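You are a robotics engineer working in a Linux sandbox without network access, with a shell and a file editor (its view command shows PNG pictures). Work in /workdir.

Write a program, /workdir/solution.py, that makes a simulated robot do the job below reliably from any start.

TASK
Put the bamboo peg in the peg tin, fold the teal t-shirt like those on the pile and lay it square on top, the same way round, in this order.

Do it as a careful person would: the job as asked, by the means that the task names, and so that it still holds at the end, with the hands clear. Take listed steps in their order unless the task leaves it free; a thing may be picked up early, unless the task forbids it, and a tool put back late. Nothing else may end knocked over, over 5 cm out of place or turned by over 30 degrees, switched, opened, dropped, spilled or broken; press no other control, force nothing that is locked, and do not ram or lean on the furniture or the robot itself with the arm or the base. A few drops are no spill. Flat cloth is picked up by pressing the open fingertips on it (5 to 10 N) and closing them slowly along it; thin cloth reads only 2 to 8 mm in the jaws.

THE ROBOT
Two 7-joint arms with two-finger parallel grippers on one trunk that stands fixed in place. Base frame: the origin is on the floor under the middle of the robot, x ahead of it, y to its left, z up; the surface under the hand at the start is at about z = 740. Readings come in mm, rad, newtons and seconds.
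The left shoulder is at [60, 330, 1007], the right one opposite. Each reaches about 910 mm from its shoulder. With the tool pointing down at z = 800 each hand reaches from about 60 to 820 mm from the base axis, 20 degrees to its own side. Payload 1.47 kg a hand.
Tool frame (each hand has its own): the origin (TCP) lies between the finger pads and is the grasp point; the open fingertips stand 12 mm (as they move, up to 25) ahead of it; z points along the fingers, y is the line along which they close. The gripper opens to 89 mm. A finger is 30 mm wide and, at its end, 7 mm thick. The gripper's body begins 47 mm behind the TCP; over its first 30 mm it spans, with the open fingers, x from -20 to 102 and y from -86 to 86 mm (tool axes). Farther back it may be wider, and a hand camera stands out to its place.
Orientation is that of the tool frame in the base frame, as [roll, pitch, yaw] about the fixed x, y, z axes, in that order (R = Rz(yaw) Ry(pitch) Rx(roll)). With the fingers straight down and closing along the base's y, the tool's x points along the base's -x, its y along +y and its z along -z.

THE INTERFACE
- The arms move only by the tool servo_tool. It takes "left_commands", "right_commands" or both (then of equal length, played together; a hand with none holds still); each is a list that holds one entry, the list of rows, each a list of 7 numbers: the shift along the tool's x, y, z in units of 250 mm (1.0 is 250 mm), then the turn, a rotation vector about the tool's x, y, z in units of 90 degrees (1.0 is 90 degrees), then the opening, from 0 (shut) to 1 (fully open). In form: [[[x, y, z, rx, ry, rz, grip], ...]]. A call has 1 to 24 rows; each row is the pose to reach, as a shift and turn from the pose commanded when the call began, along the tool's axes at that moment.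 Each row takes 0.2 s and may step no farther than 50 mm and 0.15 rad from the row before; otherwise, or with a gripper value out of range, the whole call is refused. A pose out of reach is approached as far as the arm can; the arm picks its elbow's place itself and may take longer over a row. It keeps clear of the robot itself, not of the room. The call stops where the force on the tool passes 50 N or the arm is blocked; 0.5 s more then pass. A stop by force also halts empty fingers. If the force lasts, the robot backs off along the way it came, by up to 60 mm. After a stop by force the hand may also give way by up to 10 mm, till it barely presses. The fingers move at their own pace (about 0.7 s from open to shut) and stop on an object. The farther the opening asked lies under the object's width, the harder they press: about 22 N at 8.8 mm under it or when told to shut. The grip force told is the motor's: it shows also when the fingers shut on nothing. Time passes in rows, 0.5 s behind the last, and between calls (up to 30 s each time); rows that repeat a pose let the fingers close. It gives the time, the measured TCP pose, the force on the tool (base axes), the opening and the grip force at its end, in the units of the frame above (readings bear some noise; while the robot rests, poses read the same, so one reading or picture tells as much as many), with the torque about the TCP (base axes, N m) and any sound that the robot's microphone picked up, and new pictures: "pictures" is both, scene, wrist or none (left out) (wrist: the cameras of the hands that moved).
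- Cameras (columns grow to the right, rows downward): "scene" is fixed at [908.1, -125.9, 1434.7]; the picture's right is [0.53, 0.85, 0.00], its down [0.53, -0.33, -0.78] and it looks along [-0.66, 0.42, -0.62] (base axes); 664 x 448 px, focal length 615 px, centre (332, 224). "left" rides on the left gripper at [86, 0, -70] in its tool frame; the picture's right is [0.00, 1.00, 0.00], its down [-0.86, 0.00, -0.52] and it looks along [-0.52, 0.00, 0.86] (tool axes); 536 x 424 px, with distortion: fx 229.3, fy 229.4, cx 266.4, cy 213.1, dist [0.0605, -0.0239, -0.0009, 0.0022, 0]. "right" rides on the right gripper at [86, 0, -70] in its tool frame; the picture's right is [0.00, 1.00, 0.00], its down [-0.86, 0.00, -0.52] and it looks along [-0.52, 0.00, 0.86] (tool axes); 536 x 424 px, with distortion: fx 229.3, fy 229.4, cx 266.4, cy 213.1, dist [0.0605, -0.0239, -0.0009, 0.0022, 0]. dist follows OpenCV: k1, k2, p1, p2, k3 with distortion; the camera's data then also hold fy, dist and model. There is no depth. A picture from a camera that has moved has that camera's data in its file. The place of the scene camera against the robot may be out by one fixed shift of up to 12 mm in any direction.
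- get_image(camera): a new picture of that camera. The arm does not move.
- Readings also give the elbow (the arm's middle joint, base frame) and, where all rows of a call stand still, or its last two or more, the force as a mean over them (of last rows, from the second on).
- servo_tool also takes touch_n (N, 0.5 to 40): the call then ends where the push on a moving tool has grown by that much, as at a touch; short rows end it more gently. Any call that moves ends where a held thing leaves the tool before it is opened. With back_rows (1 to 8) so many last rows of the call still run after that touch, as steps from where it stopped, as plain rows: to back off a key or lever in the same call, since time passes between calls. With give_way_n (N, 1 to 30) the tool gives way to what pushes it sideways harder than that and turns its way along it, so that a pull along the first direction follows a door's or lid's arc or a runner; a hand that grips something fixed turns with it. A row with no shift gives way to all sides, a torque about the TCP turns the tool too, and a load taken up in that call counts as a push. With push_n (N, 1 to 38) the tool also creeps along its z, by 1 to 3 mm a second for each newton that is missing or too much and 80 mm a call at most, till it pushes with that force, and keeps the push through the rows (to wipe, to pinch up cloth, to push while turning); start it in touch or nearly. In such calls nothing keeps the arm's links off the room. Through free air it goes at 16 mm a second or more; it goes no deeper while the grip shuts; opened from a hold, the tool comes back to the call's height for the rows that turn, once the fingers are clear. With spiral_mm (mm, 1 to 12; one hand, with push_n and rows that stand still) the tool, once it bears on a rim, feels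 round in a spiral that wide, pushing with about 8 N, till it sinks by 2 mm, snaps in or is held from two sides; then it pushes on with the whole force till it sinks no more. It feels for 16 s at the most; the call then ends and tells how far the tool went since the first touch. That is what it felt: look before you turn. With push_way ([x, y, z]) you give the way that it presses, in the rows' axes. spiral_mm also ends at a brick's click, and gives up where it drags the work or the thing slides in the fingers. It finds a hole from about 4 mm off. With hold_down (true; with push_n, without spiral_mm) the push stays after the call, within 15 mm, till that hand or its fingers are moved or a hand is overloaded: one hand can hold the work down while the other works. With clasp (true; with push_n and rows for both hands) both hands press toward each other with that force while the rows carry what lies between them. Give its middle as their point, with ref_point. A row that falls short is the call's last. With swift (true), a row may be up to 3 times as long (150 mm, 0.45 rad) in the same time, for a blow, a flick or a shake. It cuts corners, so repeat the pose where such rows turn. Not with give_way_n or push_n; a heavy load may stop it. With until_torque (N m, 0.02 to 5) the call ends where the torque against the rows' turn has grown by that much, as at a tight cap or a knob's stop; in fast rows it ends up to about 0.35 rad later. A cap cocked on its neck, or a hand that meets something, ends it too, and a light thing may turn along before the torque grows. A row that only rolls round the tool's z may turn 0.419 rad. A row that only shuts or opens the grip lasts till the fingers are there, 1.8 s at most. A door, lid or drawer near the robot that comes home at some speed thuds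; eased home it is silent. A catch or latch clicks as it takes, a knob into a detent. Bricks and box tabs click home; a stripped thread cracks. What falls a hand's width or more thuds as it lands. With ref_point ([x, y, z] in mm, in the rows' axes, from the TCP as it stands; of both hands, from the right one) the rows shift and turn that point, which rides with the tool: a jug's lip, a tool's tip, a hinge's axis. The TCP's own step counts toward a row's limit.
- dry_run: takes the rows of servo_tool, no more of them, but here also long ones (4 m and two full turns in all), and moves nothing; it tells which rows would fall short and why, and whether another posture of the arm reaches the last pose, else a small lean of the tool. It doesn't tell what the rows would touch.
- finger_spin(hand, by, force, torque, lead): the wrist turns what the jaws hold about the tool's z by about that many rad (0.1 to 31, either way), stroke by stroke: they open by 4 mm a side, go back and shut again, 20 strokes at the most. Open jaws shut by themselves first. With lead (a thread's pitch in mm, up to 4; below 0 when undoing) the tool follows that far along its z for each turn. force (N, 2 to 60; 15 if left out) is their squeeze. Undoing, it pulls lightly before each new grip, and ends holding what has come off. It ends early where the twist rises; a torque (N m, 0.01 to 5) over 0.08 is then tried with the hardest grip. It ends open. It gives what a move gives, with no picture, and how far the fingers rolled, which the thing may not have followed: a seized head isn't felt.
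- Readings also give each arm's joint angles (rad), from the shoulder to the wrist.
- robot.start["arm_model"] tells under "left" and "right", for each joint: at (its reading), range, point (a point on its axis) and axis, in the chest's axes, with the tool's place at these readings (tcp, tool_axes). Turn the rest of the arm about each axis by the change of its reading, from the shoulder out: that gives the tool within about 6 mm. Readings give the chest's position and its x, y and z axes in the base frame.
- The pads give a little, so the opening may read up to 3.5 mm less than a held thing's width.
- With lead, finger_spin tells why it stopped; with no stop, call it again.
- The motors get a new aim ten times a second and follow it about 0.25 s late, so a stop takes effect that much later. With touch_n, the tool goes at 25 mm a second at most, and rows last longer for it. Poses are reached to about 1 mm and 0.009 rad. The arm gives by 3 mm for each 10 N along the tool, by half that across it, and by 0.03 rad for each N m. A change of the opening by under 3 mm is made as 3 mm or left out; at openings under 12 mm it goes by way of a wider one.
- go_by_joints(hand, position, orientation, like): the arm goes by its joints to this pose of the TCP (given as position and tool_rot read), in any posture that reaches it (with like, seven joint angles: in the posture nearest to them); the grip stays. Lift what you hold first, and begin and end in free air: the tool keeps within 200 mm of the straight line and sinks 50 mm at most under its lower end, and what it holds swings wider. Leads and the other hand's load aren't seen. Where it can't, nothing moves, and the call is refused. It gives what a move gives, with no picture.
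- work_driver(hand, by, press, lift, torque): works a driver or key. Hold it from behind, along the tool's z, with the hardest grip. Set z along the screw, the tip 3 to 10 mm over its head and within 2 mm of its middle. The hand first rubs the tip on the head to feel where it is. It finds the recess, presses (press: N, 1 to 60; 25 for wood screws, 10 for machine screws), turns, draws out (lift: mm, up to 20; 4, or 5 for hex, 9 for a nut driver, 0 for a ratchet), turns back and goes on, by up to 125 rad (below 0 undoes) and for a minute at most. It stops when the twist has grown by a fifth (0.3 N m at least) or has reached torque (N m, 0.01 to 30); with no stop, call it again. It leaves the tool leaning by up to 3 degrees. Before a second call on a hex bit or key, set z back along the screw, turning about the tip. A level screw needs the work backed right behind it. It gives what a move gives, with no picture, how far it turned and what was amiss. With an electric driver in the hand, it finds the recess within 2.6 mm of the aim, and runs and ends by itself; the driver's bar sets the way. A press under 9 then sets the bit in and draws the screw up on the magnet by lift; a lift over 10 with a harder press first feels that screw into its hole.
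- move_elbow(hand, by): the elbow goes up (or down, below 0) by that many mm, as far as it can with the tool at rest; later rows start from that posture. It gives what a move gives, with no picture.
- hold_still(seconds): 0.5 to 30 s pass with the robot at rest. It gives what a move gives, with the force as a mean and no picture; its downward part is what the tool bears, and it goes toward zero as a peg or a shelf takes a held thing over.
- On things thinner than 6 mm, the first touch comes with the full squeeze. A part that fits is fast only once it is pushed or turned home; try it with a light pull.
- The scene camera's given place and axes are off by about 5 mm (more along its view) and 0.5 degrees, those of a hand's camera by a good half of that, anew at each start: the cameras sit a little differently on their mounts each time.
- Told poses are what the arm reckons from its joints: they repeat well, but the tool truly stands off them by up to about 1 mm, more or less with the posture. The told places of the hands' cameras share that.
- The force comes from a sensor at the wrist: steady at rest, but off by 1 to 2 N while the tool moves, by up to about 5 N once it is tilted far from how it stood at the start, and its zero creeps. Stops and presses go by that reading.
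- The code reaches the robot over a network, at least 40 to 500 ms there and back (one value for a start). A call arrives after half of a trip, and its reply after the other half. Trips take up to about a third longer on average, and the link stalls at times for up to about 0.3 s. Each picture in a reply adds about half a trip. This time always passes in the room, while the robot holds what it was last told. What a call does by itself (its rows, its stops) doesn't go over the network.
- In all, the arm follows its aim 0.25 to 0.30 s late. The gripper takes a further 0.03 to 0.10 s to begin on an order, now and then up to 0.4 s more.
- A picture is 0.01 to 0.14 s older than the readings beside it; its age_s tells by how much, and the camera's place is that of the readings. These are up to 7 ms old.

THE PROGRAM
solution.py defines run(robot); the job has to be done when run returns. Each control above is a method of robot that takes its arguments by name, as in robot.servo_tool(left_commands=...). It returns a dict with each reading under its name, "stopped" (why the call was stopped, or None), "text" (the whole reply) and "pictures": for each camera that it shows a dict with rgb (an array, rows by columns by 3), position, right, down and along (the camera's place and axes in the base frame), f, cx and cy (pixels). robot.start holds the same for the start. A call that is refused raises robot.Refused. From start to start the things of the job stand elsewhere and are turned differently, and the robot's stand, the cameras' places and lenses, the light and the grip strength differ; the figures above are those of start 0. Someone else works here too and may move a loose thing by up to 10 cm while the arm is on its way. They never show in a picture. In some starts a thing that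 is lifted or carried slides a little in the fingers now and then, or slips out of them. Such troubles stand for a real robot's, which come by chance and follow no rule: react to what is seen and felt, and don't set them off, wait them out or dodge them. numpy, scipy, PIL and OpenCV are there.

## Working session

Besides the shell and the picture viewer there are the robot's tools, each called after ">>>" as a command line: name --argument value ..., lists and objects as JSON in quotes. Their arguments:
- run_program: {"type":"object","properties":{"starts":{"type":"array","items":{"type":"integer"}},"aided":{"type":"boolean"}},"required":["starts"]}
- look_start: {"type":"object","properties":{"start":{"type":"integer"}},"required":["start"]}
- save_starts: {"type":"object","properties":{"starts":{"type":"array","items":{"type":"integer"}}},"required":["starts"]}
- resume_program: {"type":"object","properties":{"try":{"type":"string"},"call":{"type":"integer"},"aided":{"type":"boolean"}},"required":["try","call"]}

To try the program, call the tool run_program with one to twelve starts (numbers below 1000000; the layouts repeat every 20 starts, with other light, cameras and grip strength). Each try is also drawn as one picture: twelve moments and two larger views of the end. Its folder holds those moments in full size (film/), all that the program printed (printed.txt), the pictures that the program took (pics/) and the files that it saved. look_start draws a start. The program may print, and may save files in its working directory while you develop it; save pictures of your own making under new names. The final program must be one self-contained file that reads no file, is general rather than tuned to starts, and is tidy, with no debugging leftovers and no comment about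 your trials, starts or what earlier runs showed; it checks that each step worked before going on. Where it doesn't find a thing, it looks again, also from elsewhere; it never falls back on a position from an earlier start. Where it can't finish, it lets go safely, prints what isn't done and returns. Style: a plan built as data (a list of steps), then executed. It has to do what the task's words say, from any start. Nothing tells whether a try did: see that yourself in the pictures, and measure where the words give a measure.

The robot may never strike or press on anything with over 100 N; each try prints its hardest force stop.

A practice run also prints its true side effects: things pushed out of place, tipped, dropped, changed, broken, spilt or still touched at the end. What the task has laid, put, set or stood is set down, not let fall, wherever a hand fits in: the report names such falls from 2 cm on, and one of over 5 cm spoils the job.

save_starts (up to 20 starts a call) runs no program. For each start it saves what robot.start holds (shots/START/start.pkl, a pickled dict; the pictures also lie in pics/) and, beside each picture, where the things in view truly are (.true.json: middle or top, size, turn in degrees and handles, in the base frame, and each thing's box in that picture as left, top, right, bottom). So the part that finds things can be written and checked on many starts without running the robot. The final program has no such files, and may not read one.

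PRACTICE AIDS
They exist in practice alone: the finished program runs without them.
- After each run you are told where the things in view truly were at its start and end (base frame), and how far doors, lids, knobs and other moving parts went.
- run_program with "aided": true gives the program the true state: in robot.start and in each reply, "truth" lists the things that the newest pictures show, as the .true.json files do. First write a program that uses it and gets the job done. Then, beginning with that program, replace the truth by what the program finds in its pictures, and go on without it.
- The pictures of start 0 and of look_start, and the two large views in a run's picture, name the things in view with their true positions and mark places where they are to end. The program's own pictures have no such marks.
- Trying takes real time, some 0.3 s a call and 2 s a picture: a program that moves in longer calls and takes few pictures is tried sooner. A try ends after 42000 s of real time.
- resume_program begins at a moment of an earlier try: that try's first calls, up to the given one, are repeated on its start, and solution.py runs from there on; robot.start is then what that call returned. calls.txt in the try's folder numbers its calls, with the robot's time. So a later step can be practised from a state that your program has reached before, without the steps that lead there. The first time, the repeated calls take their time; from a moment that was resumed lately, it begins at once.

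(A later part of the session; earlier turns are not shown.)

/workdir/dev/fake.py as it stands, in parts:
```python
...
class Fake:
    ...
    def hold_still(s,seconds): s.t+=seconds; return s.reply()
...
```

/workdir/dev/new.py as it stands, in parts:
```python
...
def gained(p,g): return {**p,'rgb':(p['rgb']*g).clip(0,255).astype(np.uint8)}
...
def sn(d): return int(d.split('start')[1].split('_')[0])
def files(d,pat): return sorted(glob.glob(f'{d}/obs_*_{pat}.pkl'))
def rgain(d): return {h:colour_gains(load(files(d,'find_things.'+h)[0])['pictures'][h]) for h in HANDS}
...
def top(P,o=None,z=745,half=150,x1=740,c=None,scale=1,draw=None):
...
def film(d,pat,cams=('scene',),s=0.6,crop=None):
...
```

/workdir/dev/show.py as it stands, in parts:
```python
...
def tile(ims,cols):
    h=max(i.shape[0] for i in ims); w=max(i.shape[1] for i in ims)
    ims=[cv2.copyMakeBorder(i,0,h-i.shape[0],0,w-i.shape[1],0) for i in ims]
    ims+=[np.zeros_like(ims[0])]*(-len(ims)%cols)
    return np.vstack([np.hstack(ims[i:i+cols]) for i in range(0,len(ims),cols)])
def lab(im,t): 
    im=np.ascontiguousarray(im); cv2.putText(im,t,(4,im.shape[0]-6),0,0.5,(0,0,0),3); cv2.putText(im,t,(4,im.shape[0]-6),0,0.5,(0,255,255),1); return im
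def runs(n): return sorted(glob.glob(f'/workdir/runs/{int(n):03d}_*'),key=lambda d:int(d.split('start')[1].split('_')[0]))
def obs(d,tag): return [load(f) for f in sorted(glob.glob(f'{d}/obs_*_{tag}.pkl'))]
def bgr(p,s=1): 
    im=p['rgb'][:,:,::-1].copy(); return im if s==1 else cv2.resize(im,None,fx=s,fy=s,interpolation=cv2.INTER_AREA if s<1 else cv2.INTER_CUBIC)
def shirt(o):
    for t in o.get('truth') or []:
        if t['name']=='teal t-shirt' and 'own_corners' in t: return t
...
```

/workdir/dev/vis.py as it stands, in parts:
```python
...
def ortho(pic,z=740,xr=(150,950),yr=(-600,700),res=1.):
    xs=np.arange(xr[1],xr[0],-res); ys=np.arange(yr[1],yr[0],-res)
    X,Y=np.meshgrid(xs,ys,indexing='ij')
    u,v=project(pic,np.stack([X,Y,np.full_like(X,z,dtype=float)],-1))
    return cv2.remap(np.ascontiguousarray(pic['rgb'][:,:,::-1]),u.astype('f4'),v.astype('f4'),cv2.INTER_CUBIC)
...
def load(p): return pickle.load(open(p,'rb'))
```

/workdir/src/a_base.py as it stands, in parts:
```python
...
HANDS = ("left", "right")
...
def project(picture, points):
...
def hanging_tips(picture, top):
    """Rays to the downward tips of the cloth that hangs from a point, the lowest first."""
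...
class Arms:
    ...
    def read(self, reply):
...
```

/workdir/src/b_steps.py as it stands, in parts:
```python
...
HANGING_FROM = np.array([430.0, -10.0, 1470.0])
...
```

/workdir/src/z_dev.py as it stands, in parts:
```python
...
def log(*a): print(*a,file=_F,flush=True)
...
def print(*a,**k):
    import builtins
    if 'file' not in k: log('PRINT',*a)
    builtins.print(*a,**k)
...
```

View /workdir/v/a.jpg

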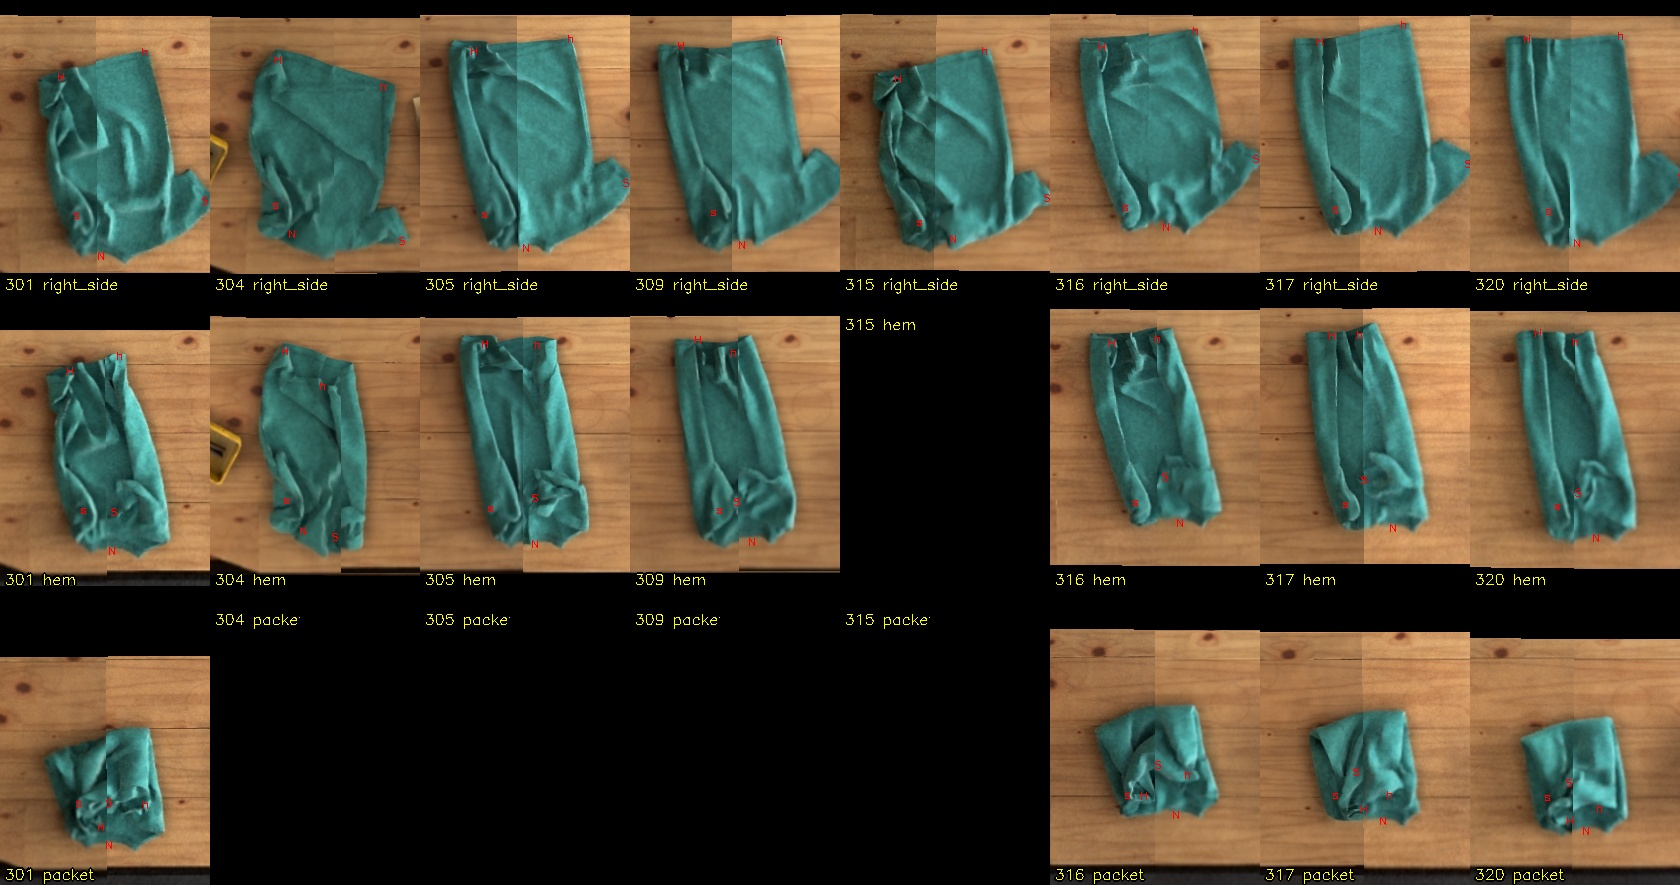

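View /workdir/v/b.jpg

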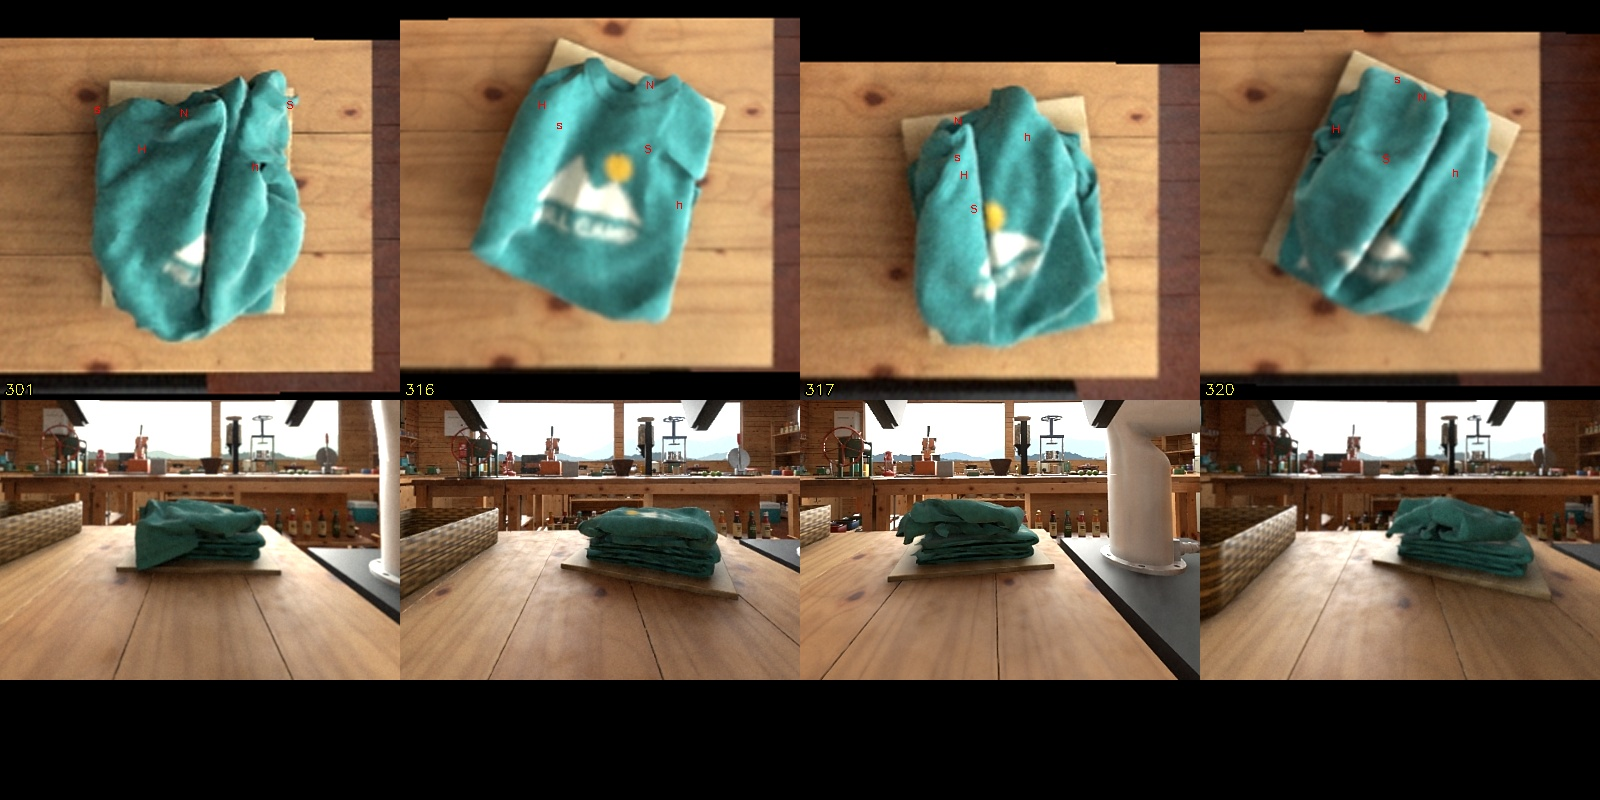

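```bash
cd /workdir; ls runs/006_start100 runs/005_start5 runs/004_start69 | tr '\n' ' '; cat dev/e4.py | sed -n 12,140p | cut -c1-260
```

```text
runs/004_start69: calls.txt film film.png log.txt obs_000_rview.pkl obs_001_pre.pkl obs_002_close.pkl obs_003_lift.pkl obs_004_hang_right.pkl obs_005_shake.pkl obs_006_hang_right.pkl obs_007_near.pkl obs_008_in.pkl obs_009_close.pkl obs_010_spread.pkl obs_011_stretch.pkl obs_012_lay.pkl obs_013_away.pkl pics printed.txt solution.py  runs/005_start5: calls.txt film film.png log.txt obs_000_survey.pkl obs_001_turn.pkl obs_002_heap_close.pkl obs_003_lift.pkl obs_004_hang_right.pkl obs_005_in.pkl obs_006_close.pkl obs_007_spread.pkl obs_008_lay1.pkl obs_009_rel1.pkl obs_010_look1.pkl obs_011_hem_close.pkl obs_012_hemup.pkl obs_013_lay2.pkl obs_014_hemin.pkl obs_015_rel2.pkl obs_016_look2.pkl obs_017_sleeve_close.pkl obs_018_sleevein.pkl obs_019_rel3.pkl obs_020_sleeve_close.pkl obs_021_sleevein.pkl obs_022_rel3.pkl obs_023_look3.pkl obs_024_end_close.pkl obs_025_half.pkl obs_026_rel4.pkl obs_027_look4.pkl obs_028_packet_close.pkl obs_029_packetup.pkl obs_030_watch.pkl obs_031_overpile.pkl obs_032_place.pkl obs_033_rel5.pkl obs_034_final.pkl pics printed.txt solution.py  runs/006_start100: calls.txt film film.png log.txt obs_000_survey.pkl obs_001_overpeg.pkl obs_002_overtin.pkl obs_003_intin.pkl pics printed.txt solution.py         if t: log('      TRUE',n,t['centre'],t['yaw'])
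def peg_step(b,peg,tin):
    for attempt in range(4):
        for i in range(4):
            yaw=wrap(peg[2],heading('left',peg)-180,180)
            b.move(left=P((*peg[:2],870),yaw,g=.6),tag='overpeg',pictures='wrist'); new=find_peg(pics(b)); truth(b,'bamboo peg')
            if new is None: return False
            near=np.linalg.norm(new[:2]-peg[:2])<15; peg=new
            if near: break
        yaw=wrap(peg[2],yaw,180); q=P((*peg[:2],743),yaw,g=.6)
        b.move(left=[mod(q,z=790),q],tag='down'); b.move(left=mod(q,g=0),hold=1,tag='shut')
        b.move(left=mod(q,g=0,z=793),tag='up')
        if b.last['left_grip_width']>8: break
    yaw=wrap(tin[2],heading('left',tin)-180,180)
    b.move(left=P((*tin[:2],793),yaw),tag='overtin',pictures='wrist'); pic=pics(b)[0]
    log('      check',fit_box(pic,yellow_mask(pic['rgb']),tin,TIN)); truth(b,'peg tin')
    b.move(left=P((*tin[:2],757),yaw),tag='low'); b.move(left=P((*tin[:2],744),yaw),touch_n=4,speed=4,tag='touch')
    q=b.q['left']; b.move(left=[mod(q,g=.34),mod(q,g=.34),mod(q,g=.34,z=800),mod(q,g=1,z=900)],tag='intin',pictures='wrist')
    find_peg(pics(b),TABLE+16); truth(b,'bamboo peg')
def run(robot):
    np.set_printoptions(precision=1,suppress=True); b=Bot(robot)
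    by_joints(b,'left',P((470,330,1170),-180)); by_joints(b,'right',P((470,-230,1170),-180))
    b.move(left=mod(b.q['left'],g=1),right=mod(b.q['right'],g=1),tag='survey',pictures='wrist'); V=pics(b)
    peg,tin,pile=find_peg(V),find_tin(V),find_pile(V); truth(b,'bamboo peg','peg tin','pile')
    if peg is not None and tin is not None: peg_step(b,peg,tin)
    if pile is not None:
        b.move(right=P((*(pile[:2]-unit(pile[2])*30),990),-180+pile[2],g=1),tag='pile',pictures='wrist'); find_pile(pics(b)); truth(b,'pile','pile0','shirt board')
```

```bash
cd /workdir; python3 - <<'EOF'
exec(open('/workdir/dev/new.py').read())
ims=[]
for d in runs(4):
    o=obs(d,'away')
    if o:
        o=o[-1]; P=[o['pictures'][h] for h in HANDS if h in o['pictures']]; ims.append(lab(top(P,o,half=160),f'004 {sn(d)}'))
d=[x for x in runs(9) if sn(x)==300][0]
ims+=film(d,'spread*',s=0.7,crop=(0,420,120,570))
cv2.imwrite('v/a.jpg',tile(ims,6))
ims=[]
for d in runs(9):
    G=rgain(d); F=files(d,'catch_hanging_corner.left')
    for f in F[:3:2] if sn(d) not in(300,310) else F[:3]:
        o=load(f); p=gained(o['pictures']['left'],G['left']); im=bgr(p)
        for k,dd in enumerate(hanging_tips(p,HANGING_FROM)):
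            u,v=project(p,p['position']+300*dd); cv2.circle(im,(int(u),int(v)),4,(0,0,255),1)
        t=shirt(o)
        for k in (0,3):
            u,v=project(p,np.array(t['own_corners'][k])); cv2.circle(im,(int(u),int(v)),2,(0,255,0),-1)
        ims.append(lab(im[110:330,160:390][::-1,::-1],str(sn(d))))
    print(sn(d),np.array(t['own_corners']).astype(int).tolist(),[l.strip() for l in open(d+'/log.txt') if '  find_hanging' in l][:1])
cv2.imwrite('v/b.jpg',tile(ims,7))
EOF
```

```text
300 [[400, 60, 988], [380, 18, 1141], [430, -13, 1473], [466, -47, 1004]] ['find_hanging_corner [464.6 -53.8 992.6]']
301 [[400, 24, 987], [365, -56, 1143], [430, -19, 1470], [479, -27, 1003]] ['find_hanging_corner [409.6   7.6 995.2]']
304 [[370, -61, 987], [424, -90, 1142], [431, -25, 1472], [470, -16, 1010]] ['find_hanging_corner [371.4 -62.8 991.2]']
305 [[372, -58, 989], [437, -86, 1143], [430, -23, 1474], [465, -19, 1009]] ['find_hanging_corner [371.5 -52.  986.3]']
309 [[420, -94, 987], [480, -73, 1143], [429, -13, 1472], [430, 32, 1006]] ['find_hanging_corner [417.4 -97.9 995.3]']
310 [[418, 35, 986], [360, -13, 1141], [429, -15, 1476], [473, -33, 1003]] ['find_hanging_corner [425.1  92.5 952.8]']
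313 [[389, -13, 990], [358, -54, 1150], [429, -20, 1479], [463, -14, 1009]] ['find_hanging_corner [391.2 -17.5 996.5]']
315 [[376, 24, 983], [358, -30, 1137], [430, -24, 1471], [482, -26, 1001]] ['find_hanging_corner [387.6  22.5 987.6]']
316 [[364, -38, 985], [404, -81, 1140], [431, -23, 1472], [480, -8, 1010]] ['find_hanging_corner [373.3 -29.7 980.5]']
317 [[373, -42, 985], [397, -95, 1142], [431, -13, 1473], [437, 4, 1004]] ['find_hanging_corner [376.8 -36.  984.1]']
319 [[410, -77, 993], [459, -96, 1152], [430, -5, 1477], [398, 3, 1010]] ['find_hanging_corner [404.7 -77.8 994.9]']
320 [[387, -7, 985], [359, -66, 1144], [429, -21, 1473], [471, -20, 1001]] ['find_hanging_corner [398.6  -8.4 985.8]']
```

View /workdir/v/a.jpg

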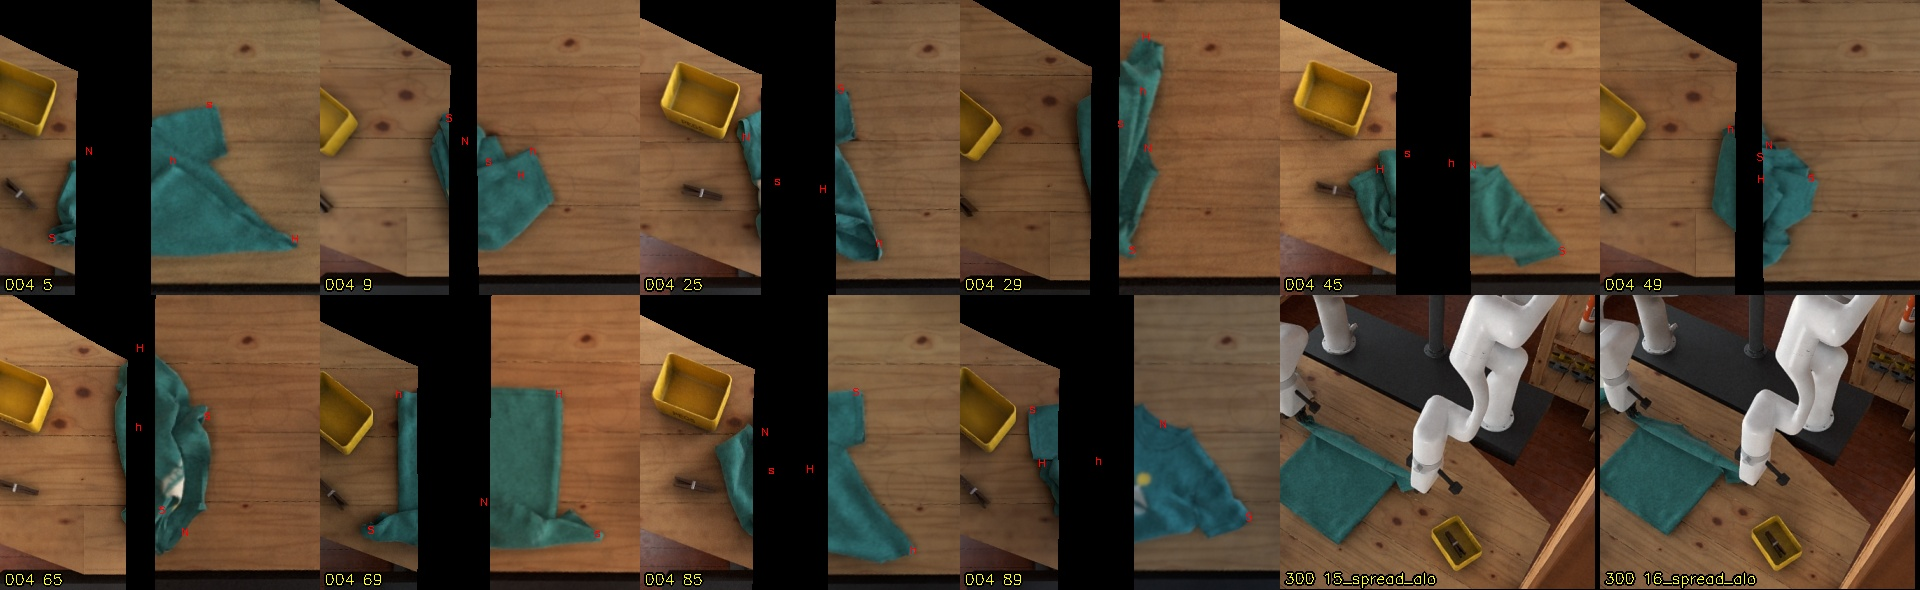

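View /workdir/v/b.jpg

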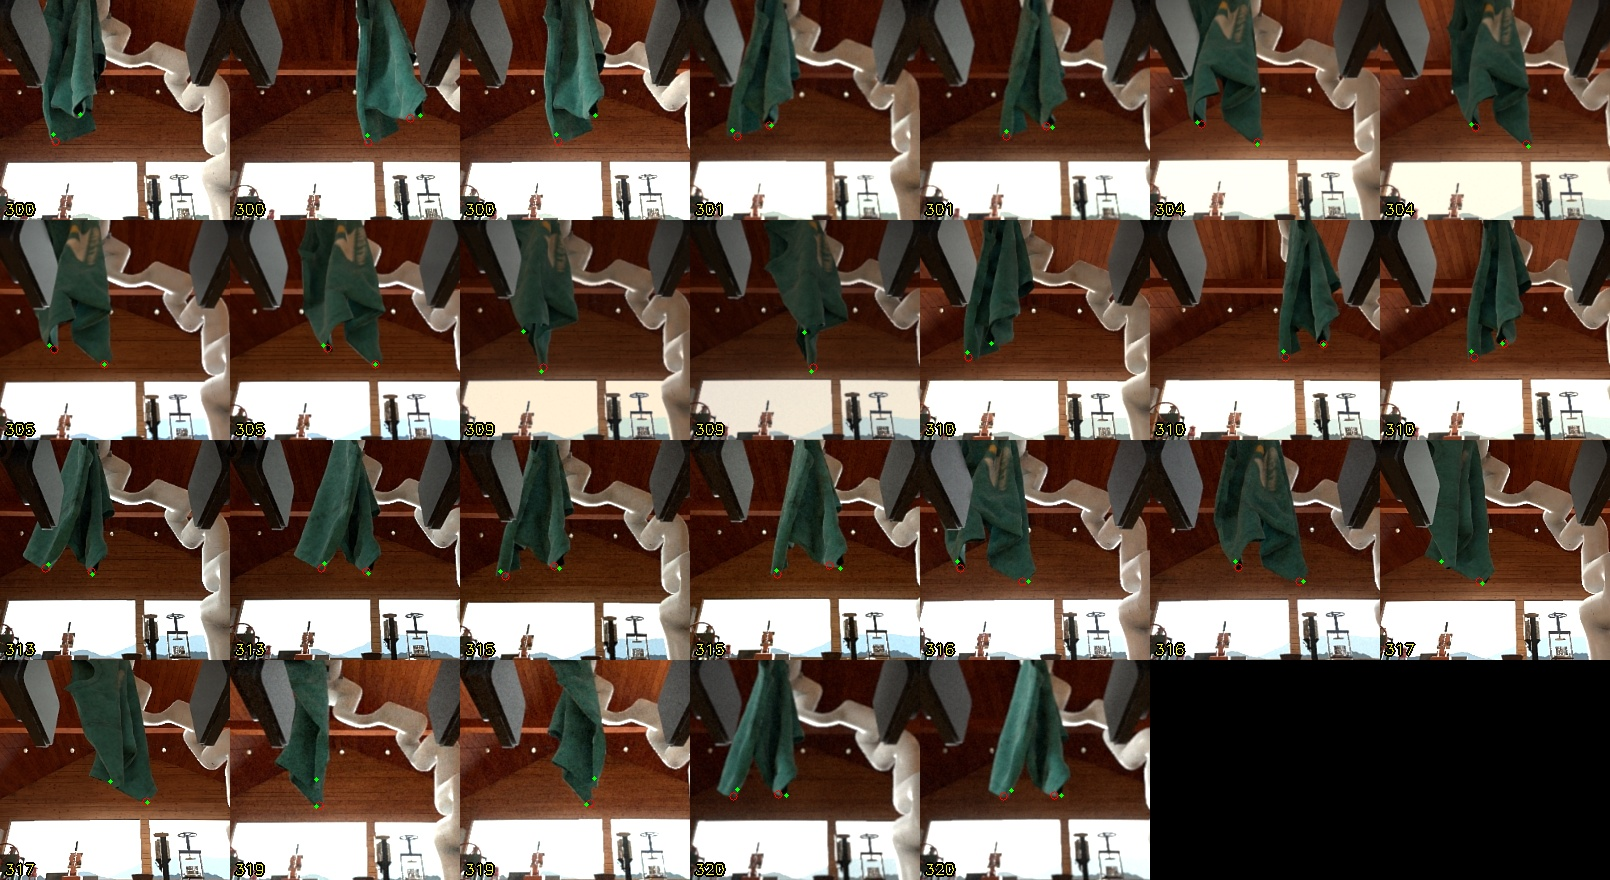

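```bash
cd /workdir; python3 - <<'EOF'
exec(open('/workdir/dev/new.py').read())
ims=[]
for tag in('look1','look2','look3','look4'):
  for d in runs(5)[:7]:
    o=obs(d,tag)
    if o:
        o=o[-1]; p=o['pictures']['right']; t=shirt(o); c=t['centre'][1]; ims.append(lab(ortho(p,745,(170,740),(c-270,c+270),2.2),f'{sn(d)} {tag}'))
    else: ims.append(np.zeros((9,9,3),'u1'))
cv2.imwrite('v/a.jpg',tile(ims,7))
for s in (316,317,320,305,309):
    print(s); os.system(f"grep 'obs\\|edges' runs/009_start{s}/log.txt | grep -v 'left \\[\\|_end\\|catch\\|peg\\|things\\|spread' | cut -c7-190")
print(shirt(load(files('runs/009_start316','check_pile.right')[0])))
EOF
```

```text
obs 18 find_side_seam.right [[344, 264, 743], [507, 64, 743], [382, -145, 773], [619, 177, 744], [589, -83, 742]] 0.63 781.0
obs 19 turn_over_and_fold_left.pinch [[337, 242, 744], [509, 67, 743], [390, -146, 770], [630, 168, 747], [597, -68, 742]] 0.62 778.0
obs 20 turn_over_and_fold_left.carry [[610, 146, 1184], [614, 151, 888], [417, -16, 810], [437, -99, 1152], [348, -47, 1030]] 0.16 1214.0
obs 21 turn_over_and_fold_left.carry [[680, -125, 1202], [675, -104, 900], [439, -232, 813], [426, -312, 1151], [350, -263, 1030]] 0.16 1216.0
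obs 22 turn_over_and_fold_left.carry [[633, 222, 785], [677, -44, 744], [422, -162, 750], [333, 127, 784], [288, 30, 742]] 0.78 803.0
obs 23 turn_over_and_fold_left.carry [[641, 158, 751], [678, -44, 745], [422, -162, 750], [324, 117, 747], [289, 29, 742]] 0.7 777.0
obs 25 find_right_side.right [[645, 144, 750], [678, -44, 743], [423, -163, 750], [327, 96, 750], [285, 16, 750]] 0.69 777.0
obs 26 fold_right.pinch [[646, 149, 750], [663, -27, 743], [426, -150, 742], [326, 96, 750], [286, 11, 744]] 0.68 777.0
obs 27 fold_right.carry [[646, 149, 750], [647, 36, 749], [373, 42, 746], [326, 97, 751], [286, 11, 743]] 0.52 778.0
obs 29 find_hem.right [[644, 149, 750], [652, 57, 755], [376, 42, 754], [326, 100, 751], [284, 13, 743]] 0.52 778.0
obs 30 fold_in_half.pinch [[620, 146, 753], [640, 54, 743], [391, 41, 754], [333, 104, 751], [293, 8, 743]] 0.51 778.0
obs 31 fold_in_half.carry [[340, 73, 773], [373, -16, 757], [391, 43, 754], [334, 105, 750], [292, 8, 743]] 0.3 796.0
obs 33 find_packet.right [[328, 71, 764], [369, -17, 763], [389, 44, 756], [331, 105, 749], [290, 8, 743]] 0.3 799.0
obs 34 find_packet.right [[328, 71, 764], [369, -17, 763], [389, 44, 756], [331, 105, 749], [290, 8, 743]] 0.3 799.0
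obs 35 lay_on_pile.pinch [[328, 77, 757], [375, -17, 766], [389, 45, 756], [334, 108, 750], [289, 10, 743]] 0.27 798.0
obs 36 lay_on_pile.carry [[256, 93, 844], [278, -67, 873], [285, -14, 856], [293, 83, 870], [290, 17, 792]] 0.14 1021.0
obs 37 lay_on_pile.carry [[573, -323, 843], [485, -456, 877], [533, -424, 838], [589, -359, 874], [546, -405, 802]] 0.13 1023.0
obs 38 lay_on_pile.carry [[493, -290, 793], [393, -425, 795], [451, -395, 804], [472, -309, 811], [518, -390, 792]] 0.3 830.0
obs 40 check_pile.right [[493, -290, 793], [393, -427, 793], [450, -397, 802], [473, -309, 811], [515, -398, 793]] 0.32 832.0
obs 21 find_side_seam.right [[349, 293, 744], [522, 60, 741], [363, -219, 749], [653, 147, 747], [574, -99, 742]] 0.7 762.0
obs 22 turn_over_and_fold_left.pinch [[335, 270, 751], [527, 64, 741], [370, -212, 748], [659, 143, 750], [588, -86, 742]] 0.7 761.0
obs 23 turn_over_and_fold_left.carry [[624, 118, 1193], [631, 110, 893], [388, -53, 808], [424, -142, 1148], [339, -126, 1027]] 0.16 1214.0
obs 24 turn_over_and_fold_left.carry [[678, -156, 1207], [691, -146, 902], [423, -261, 811], [417, -356, 1149], [347, -310, 1028]] 0.14 1217.0
obs 25 turn_over_and_fold_left.carry [[645, 184, 791], [691, -77, 742], [412, -205, 741], [335, 87, 777], [277, -9, 742]] 0.8 802.0
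obs 26 turn_over_and_fold_left.carry [[653, 116, 759], [691, -77, 742], [412, -205, 741], [321, 83, 751], [277, -10, 742]] 0.72 776.0
obs 28 find_right_side.right [[656, 91, 748], [691, -77, 742], [412, -204, 741], [321, 61, 751], [278, -23, 742]] 0.7 776.0
obs 29 fold_right.pinch [[662, 94, 748], [687, -64, 741], [412, -193, 747], [322, 62, 751], [277, -26, 742]] 0.69 776.0
obs 30 fold_right.carry [[662, 94, 748], [669, 0, 747], [365, 30, 755], [321, 64, 751], [275, -25, 742]] 0.5 778.0
obs 32 find_hem.right [[659, 97, 754], [660, 41, 763], [370, 33, 748], [321, 67, 752], [275, -26, 742]] 0.51 778.0
obs 33 fold_in_half.pinch [[648, 106, 758], [645, 33, 754], [380, 37, 748], [330, 71, 752], [283, -25, 742]] 0.48 778.0
obs 34 fold_in_half.carry [[341, 33, 782], [346, -33, 775], [381, 37, 747], [330, 73, 745], [283, -25, 742]] 0.28 793.0
obs 36 find_packet.right [[301, 16, 770], [330, -37, 766], [376, 33, 746], [329, 72, 750], [277, -22, 742]] 0.28 793.0
obs 37 find_packet.right [[301, 16, 770], [330, -37, 766], [376, 33, 746], [329, 72, 750], [277, -22, 742]] 0.28 793.0
obs 38 lay_on_pile.pinch [[298, 16, 767], [323, -38, 763], [371, 31, 747], [325, 72, 751], [274, -22, 742]] 0.26 793.0
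obs 39 lay_on_pile.carry [[238, 12, 827], [251, -68, 812], [269, 13, 903], [293, 35, 844], [275, 6, 789]] 0.12 1020.0
obs 40 lay_on_pile.carry [[481, -325, 823], [475, -402, 811], [505, -330, 899], [538, -311, 840], [519, -337, 789]] 0.12 1022.0
obs 41 lay_on_pile.carry [[422, -335, 805], [463, -398, 792], [388, -345, 805], [441, -330, 821], [479, -331, 794]] 0.23 856.0
obs 43 check_pile.right [[424, -334, 805], [463, -398, 792], [390, -345, 805], [443, -328, 821], [479, -328, 791]] 0.25 854.0
obs 18 find_side_seam.right [[368, 336, 742], [502, 89, 741], [332, -166, 745], [650, 155, 742], [555, -80, 752]] 0.69 758.0
obs 19 turn_over_and_fold_left.pinch [[353, 318, 743], [507, 94, 741], [332, -164, 744], [655, 134, 744], [562, -73, 742]] 0.69 759.0
obs 20 turn_over_and_fold_left.carry [[633, 120, 1189], [618, 101, 891], [379, -62, 819], [400, -130, 1126], [309, -111, 1052]] 0.15 1209.0
obs 21 turn_over_and_fold_left.carry [[691, -159, 1204], [673, -156, 902], [409, -272, 821], [404, -338, 1127], [321, -307, 1051]] 0.14 1210.0
obs 22 turn_over_and_fold_left.carry [[649, 184, 784], [669, -83, 742], [386, -206, 752], [315, 80, 751], [254, 7, 742]] 0.8 799.0
obs 23 turn_over_and_fold_left.carry [[656, 122, 750], [669, -83, 742], [386, -206, 752], [316, 77, 743], [252, 3, 742]] 0.73 769.0
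obs 25 find_right_side.right [[662, 100, 747], [668, -88, 742], [385, -207, 752], [318, 57, 745], [253, -1, 742]] 0.72 768.0
obs 26 fold_right.pinch [[665, 104, 747], [660, -70, 741], [381, -193, 742], [318, 58, 745], [253, -7, 742]] 0.71 768.0
obs 27 fold_right.carry [[665, 105, 747], [644, -2, 745], [339, 14, 749], [318, 58, 745], [253, -8, 742]] 0.53 773.0
obs 29 find_hem.right [[664, 104, 747], [646, 28, 761], [344, 23, 750], [317, 63, 745], [253, -11, 742]] 0.53 773.0
obs 30 fold_in_half.pinch [[635, 105, 755], [643, 34, 753], [355, 25, 750], [325, 67, 745], [259, -8, 742]] 0.52 772.0
obs 31 fold_in_half.carry [[310, 39, 776], [316, -33, 773], [355, 26, 748], [325, 67, 743], [259, -8, 742]] 0.29 791.0
obs 33 find_packet.right [[277, 24, 771], [302, -35, 760], [355, 26, 749], [325, 67, 745], [259, -9, 742]] 0.29 791.0
obs 34 find_packet.right [[277, 24, 771], [302, -35, 760], [355, 26, 749], [325, 67, 745], [259, -9, 742]] 0.29 791.0
obs 35 lay_on_pile.pinch [[274, 23, 766], [298, -36, 759], [352, 26, 748], [322, 67, 745], [257, -8, 742]] 0.27 791.0
obs 36 lay_on_pile.carry [[207, 60, 810], [261, -89, 800], [271, 15, 884], [308, 64, 794], [264, -1, 792]] 0.14 1020.0
obs 37 lay_on_pile.carry [[492, -362, 803], [460, -449, 798], [542, -411, 880], [594, -402, 790], [531, -421, 790]] 0.14 1020.0
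obs 38 lay_on_pile.carry [[469, -321, 795], [426, -442, 800], [436, -369, 820], [520, -385, 782], [499, -406, 791]] 0.23 851.0
obs 40 check_pile.right [[470, -322, 793], [427, -442, 799], [440, -371, 819], [520, -385, 774], [501, -407, 790]] 0.24 851.0
obs 18 find_side_seam.right [[347, 252, 744], [531, 39, 741], [371, -211, 768], [612, 155, 742], [583, -103, 742]] 0.63 786.0
obs 19 turn_over_and_fold_left.pinch [[341, 230, 751], [534, 44, 741], [395, -241, 743], [619, 136, 743], [592, -88, 742]] 0.65 769.0
obs 20 turn_over_and_fold_left.carry [[603, 96, 1197], [637, 64, 909], [377, -79, 813], [412, -131, 1152], [349, -143, 1039]] 0.16 1217.0
obs 21 turn_over_and_fold_left.carry [[671, -169, 1208], [693, -184, 912], [421, -296, 813], [402, -339, 1150], [337, -329, 1040]] 0.13 1220.0
obs 22 turn_over_and_fold_left.carry [[627, 175, 793], [662, -96, 753], [375, -211, 754], [309, 93, 767], [248, -1, 742]] 0.84 805.0
obs 23 turn_over_and_fold_left.carry [[637, 105, 759], [662, -96, 753], [375, -211, 754], [310, 91, 746], [244, -5, 742]] 0.75 777.0
obs 25 find_right_side.right [[639, 92, 748], [661, -102, 753], [375, -212, 754], [312, 70, 748], [244, -11, 746]] 0.73 781.0
obs 26 fold_right.pinch [[641, 93, 748], [653, -81, 746], [375, -201, 742], [312, 70, 748], [245, -17, 742]] 0.72 781.0
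obs 27 fold_right.carry [[641, 93, 748], [638, -18, 748], [333, -9, 750], [312, 71, 748], [245, -16, 743]] 0.56 781.0
obs 29 find_hem.right [[641, 97, 748], [640, -10, 750], [333, -5, 747], [314, 85, 746], [243, -5, 742]] 0.56 780.0
obs 18 find_side_seam.right [[381, 325, 751], [535, 82, 742], [382, -182, 757], [630, 183, 742], [562, -61, 742]] 0.62 771.0
obs 19 turn_over_and_fold_left.pinch [[363, 301, 754], [536, 83, 742], [379, -183, 750], [633, 169, 751], [572, -53, 742]] 0.62 770.0
obs 20 turn_over_and_fold_left.carry [[602, 110, 1197], [615, 81, 916], [392, -63, 814], [399, -118, 1183], [322, -110, 1046]] 0.15 1230.0
obs 21 turn_over_and_fold_left.carry [[672, -155, 1208], [665, -170, 913], [406, -294, 815], [389, -328, 1180], [320, -299, 1046]] 0.13 1232.0
obs 22 turn_over_and_fold_left.carry [[636, 194, 791], [657, -75, 753], [370, -207, 741], [303, 131, 774], [250, 17, 742]] 0.84 812.0
obs 23 turn_over_and_fold_left.carry [[645, 124, 758], [657, -75, 753], [370, -207, 741], [315, 73, 744], [248, 13, 742]] 0.73 777.0
obs 25 find_right_side.right [[648, 122, 753], [658, -76, 753], [370, -207, 741], [316, 57, 745], [251, 1, 750]] 0.72 779.0
obs 26 fold_right.pinch [[649, 126, 752], [650, -53, 748], [373, -187, 743], [316, 57, 745], [251, -1, 748]] 0.71 779.0
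obs 27 fold_right.carry [[649, 126, 752], [633, 24, 752], [323, 38, 751], [316, 57, 744], [251, -1, 748]] 0.53 778.0
obs 29 find_hem.right [[650, 128, 751], [624, 57, 754], [326, 50, 755], [310, 84, 745], [246, 21, 742]] 0.53 777.0
316
317
320
305
309
{'name': 'teal t-shirt', 'centre': [404.0, -346.0, 805.0], 'corners': [[348.0, -225.0, 810.0], [274.0, -405.0, 804.0], [492.0, -467.0, 783.0], [519.0, -284.0, 799.0]], 'top_z': 832.0, 'own_corners': [[493.0, -290.0, 793.0], [393.0, -427.0, 793.0], [450.0, -397.0, 802.0], [473.0, -309.0, 811.0]], 'lies_open': 0.32, 'neck': [515.0, -398.0, 793.0]}
```

View /workdir/v/a.jpg

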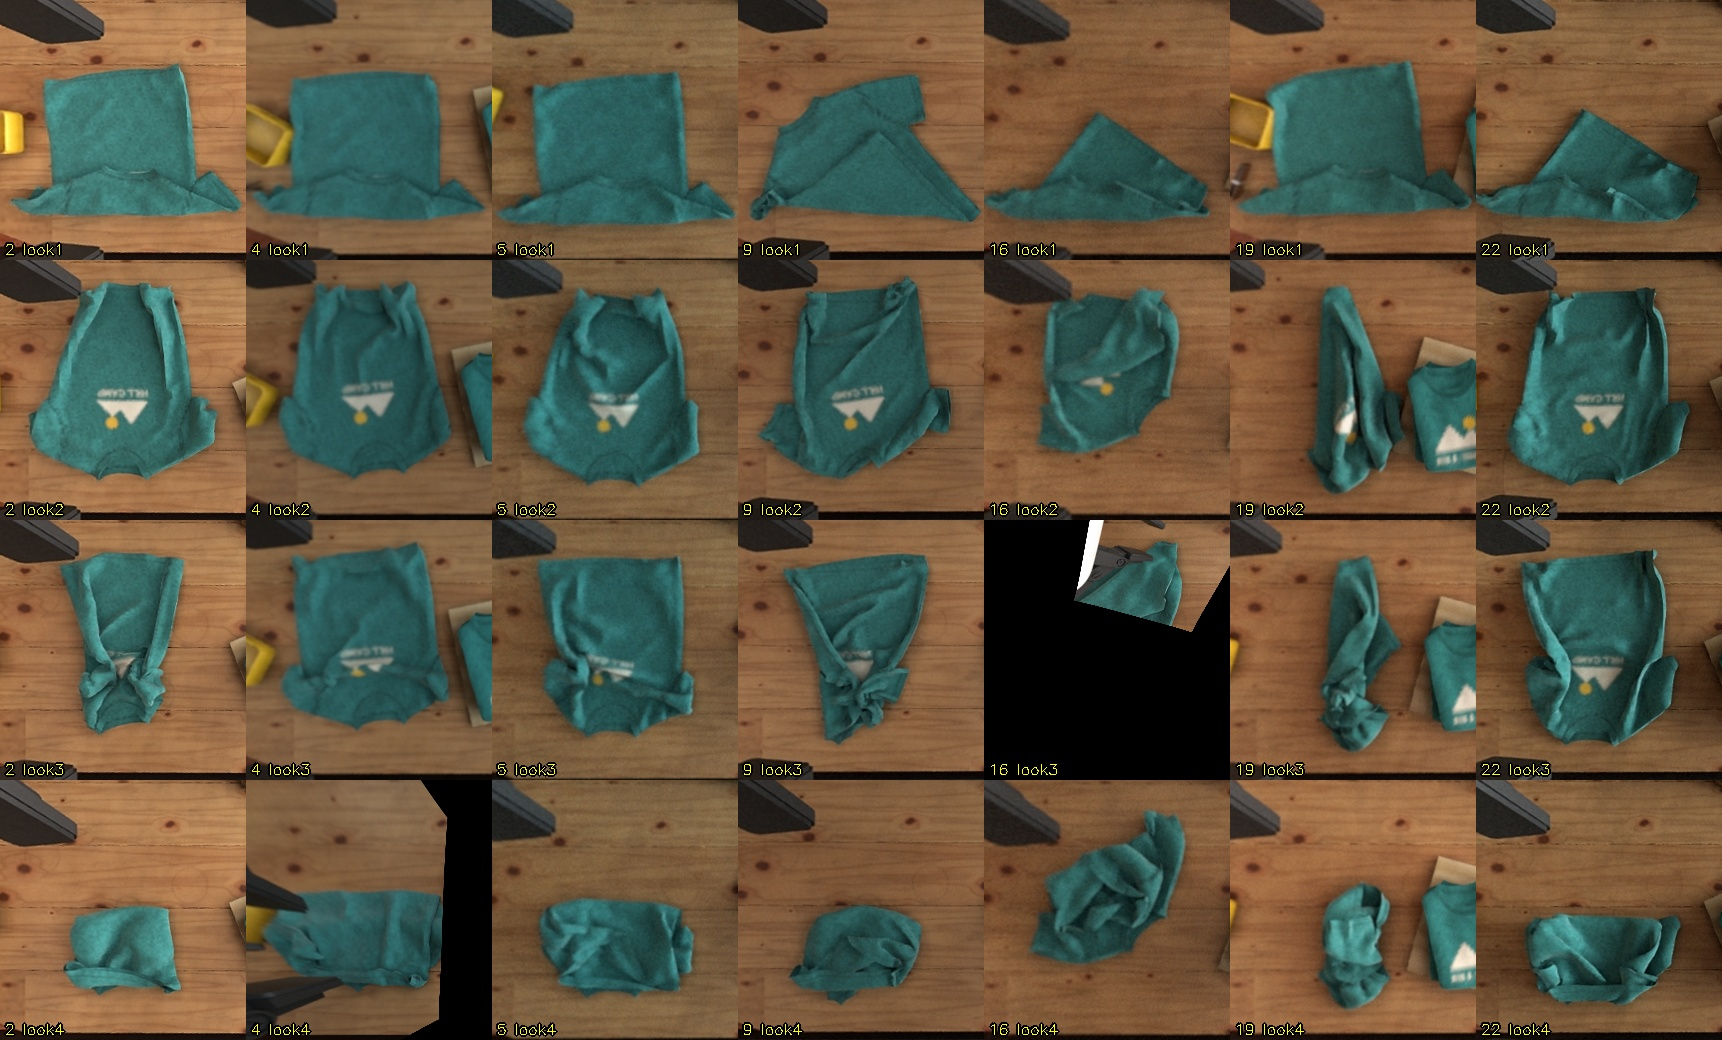

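```bash
cd /workdir; cp solution.py src/sol009.py; cat > solution.py <<'EOF'
import time
def run(robot):
    t=time.time()
    for i in range(6): robot.hold_still(seconds=1.0)
    print('wall',t%10000,time.time()%10000, sorted(robot.start))
EOF
head -8 runs/009_start317/calls.txt | cut -c1-150
```

```text
1 3.5 s go_by_joints
2 7.1 s go_by_joints
3 8.2 s servo_tool
4 8.2 s get_image
5 8.4 s get_image
6 9.8 s servo_tool
7 9.9 s get_image
8 10.1 s get_image
```

>>> resume_program --try "009_start317" --call 3

```text
start 317: the program ran to its end; ended at 18 s after 6 calls; force stops 0; side effects: none; picture: runs/010_start317/film.png
truly, at the start (base frame, mm): bamboo peg middle [340.0, 395.0, 748.0], turned -92.0 degrees; peg tin top [451.0, 374.0, 744.0], turned 14.0 degrees; teal t-shirt middle [403.0, 114.0, 772.0], its own corners (two of the hem, then the upper outer ends) [[324.0, 110.0, 741.0], [396.0, 118.0, 741.0], [452.0, 16.0, 741.0], [348.0, 191.0, 741.0]], the middle of its top edge [487.0, 92.0, 745.0], 21% lying open; peg tin middle [451.0, 374.0, 760.0], turned 14.0 degrees
truly, at the end (base frame, mm): bamboo peg middle [340.0, 395.0, 748.0], turned -92.0 degrees; peg tin top [451.0, 374.0, 744.0], turned 14.0 degrees; teal t-shirt middle [403.0, 114.0, 772.0], its own corners (two of the hem, then the upper outer ends) [[324.0, 110.0, 741.0], [396.0, 118.0, 741.0], [452.0, 16.0, 741.0], [348.0, 191.0, 741.0]], the middle of its top edge [487.0, 92.0, 745.0], 21% lying open; peg tin middle [451.0, 374.0, 760.0], turned 14.0 degrees
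wall 7816.756419420242 7833.916917085648 ['arm_model', 'chest axes', 'chest position', "left joints allow a turn about the tool's z of", 'left_elbow', 'left_force', 'left_grasp_force', 'left_grip_width', 'left_joint angles', 'left_position', 'left_tool_rot', 'left_torque', 'pictures', "right joints allow a turn about the tool's z of", 'right_elbow', 'right_force', 'right_grasp_force', 'right_grip_width', 'right_joint angles', 'right_position', 'right_tool_rot', 'right_torque', 'stopped', 'text', 'time']
```

>>> resume_program --try "009_start320" --call 3

```text
start 320: the program ran to its end; ended at 19 s after 6 calls; force stops 0; side effects: none; picture: runs/011_start320/film.png
truly, at the start (base frame, mm): bamboo peg middle [325.0, 359.0, 748.0], turned 177.0 degrees; peg tin top [519.0, 447.0, 744.0], turned -115.0 degrees; teal t-shirt middle [403.0, 114.0, 772.0], its own corners (two of the hem, then the upper outer ends) [[324.0, 110.0, 741.0], [396.0, 118.0, 741.0], [452.0, 16.0, 741.0], [348.0, 191.0, 741.0]], the middle of its top edge [487.0, 92.0, 745.0], 21% lying open; peg tin middle [519.0, 447.0, 760.0], turned -115.0 degrees
truly, at the end (base frame, mm): bamboo peg middle [325.0, 359.0, 748.0], turned 177.0 degrees; peg tin top [519.0, 447.0, 744.0], turned -115.0 degrees; teal t-shirt middle [403.0, 114.0, 772.0], its own corners (two of the hem, then the upper outer ends) [[324.0, 110.0, 741.0], [396.0, 118.0, 741.0], [452.0, 16.0, 741.0], [348.0, 191.0, 741.0]], the middle of its top edge [487.0, 92.0, 745.0], 21% lying open; folded teal t-shirt middle [388.0, -375.0, 780.0], turned -113.0 degrees
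wall 7916.253401994705 7938.52631521225 ['arm_model', 'chest axes', 'chest position', "left joints allow a turn about the tool's z of", 'left_elbow', 'left_force', 'left_grasp_force', 'left_grip_width', 'left_joint angles', 'left_position', 'left_tool_rot', 'left_torque', 'pictures', "right joints allow a turn about the tool's z of", 'right_elbow', 'right_force', 'right_grasp_force', 'right_grip_width', 'right_joint angles', 'right_position', 'right_tool_rot', 'right_torque', 'stopped', 'text', 'time']
```

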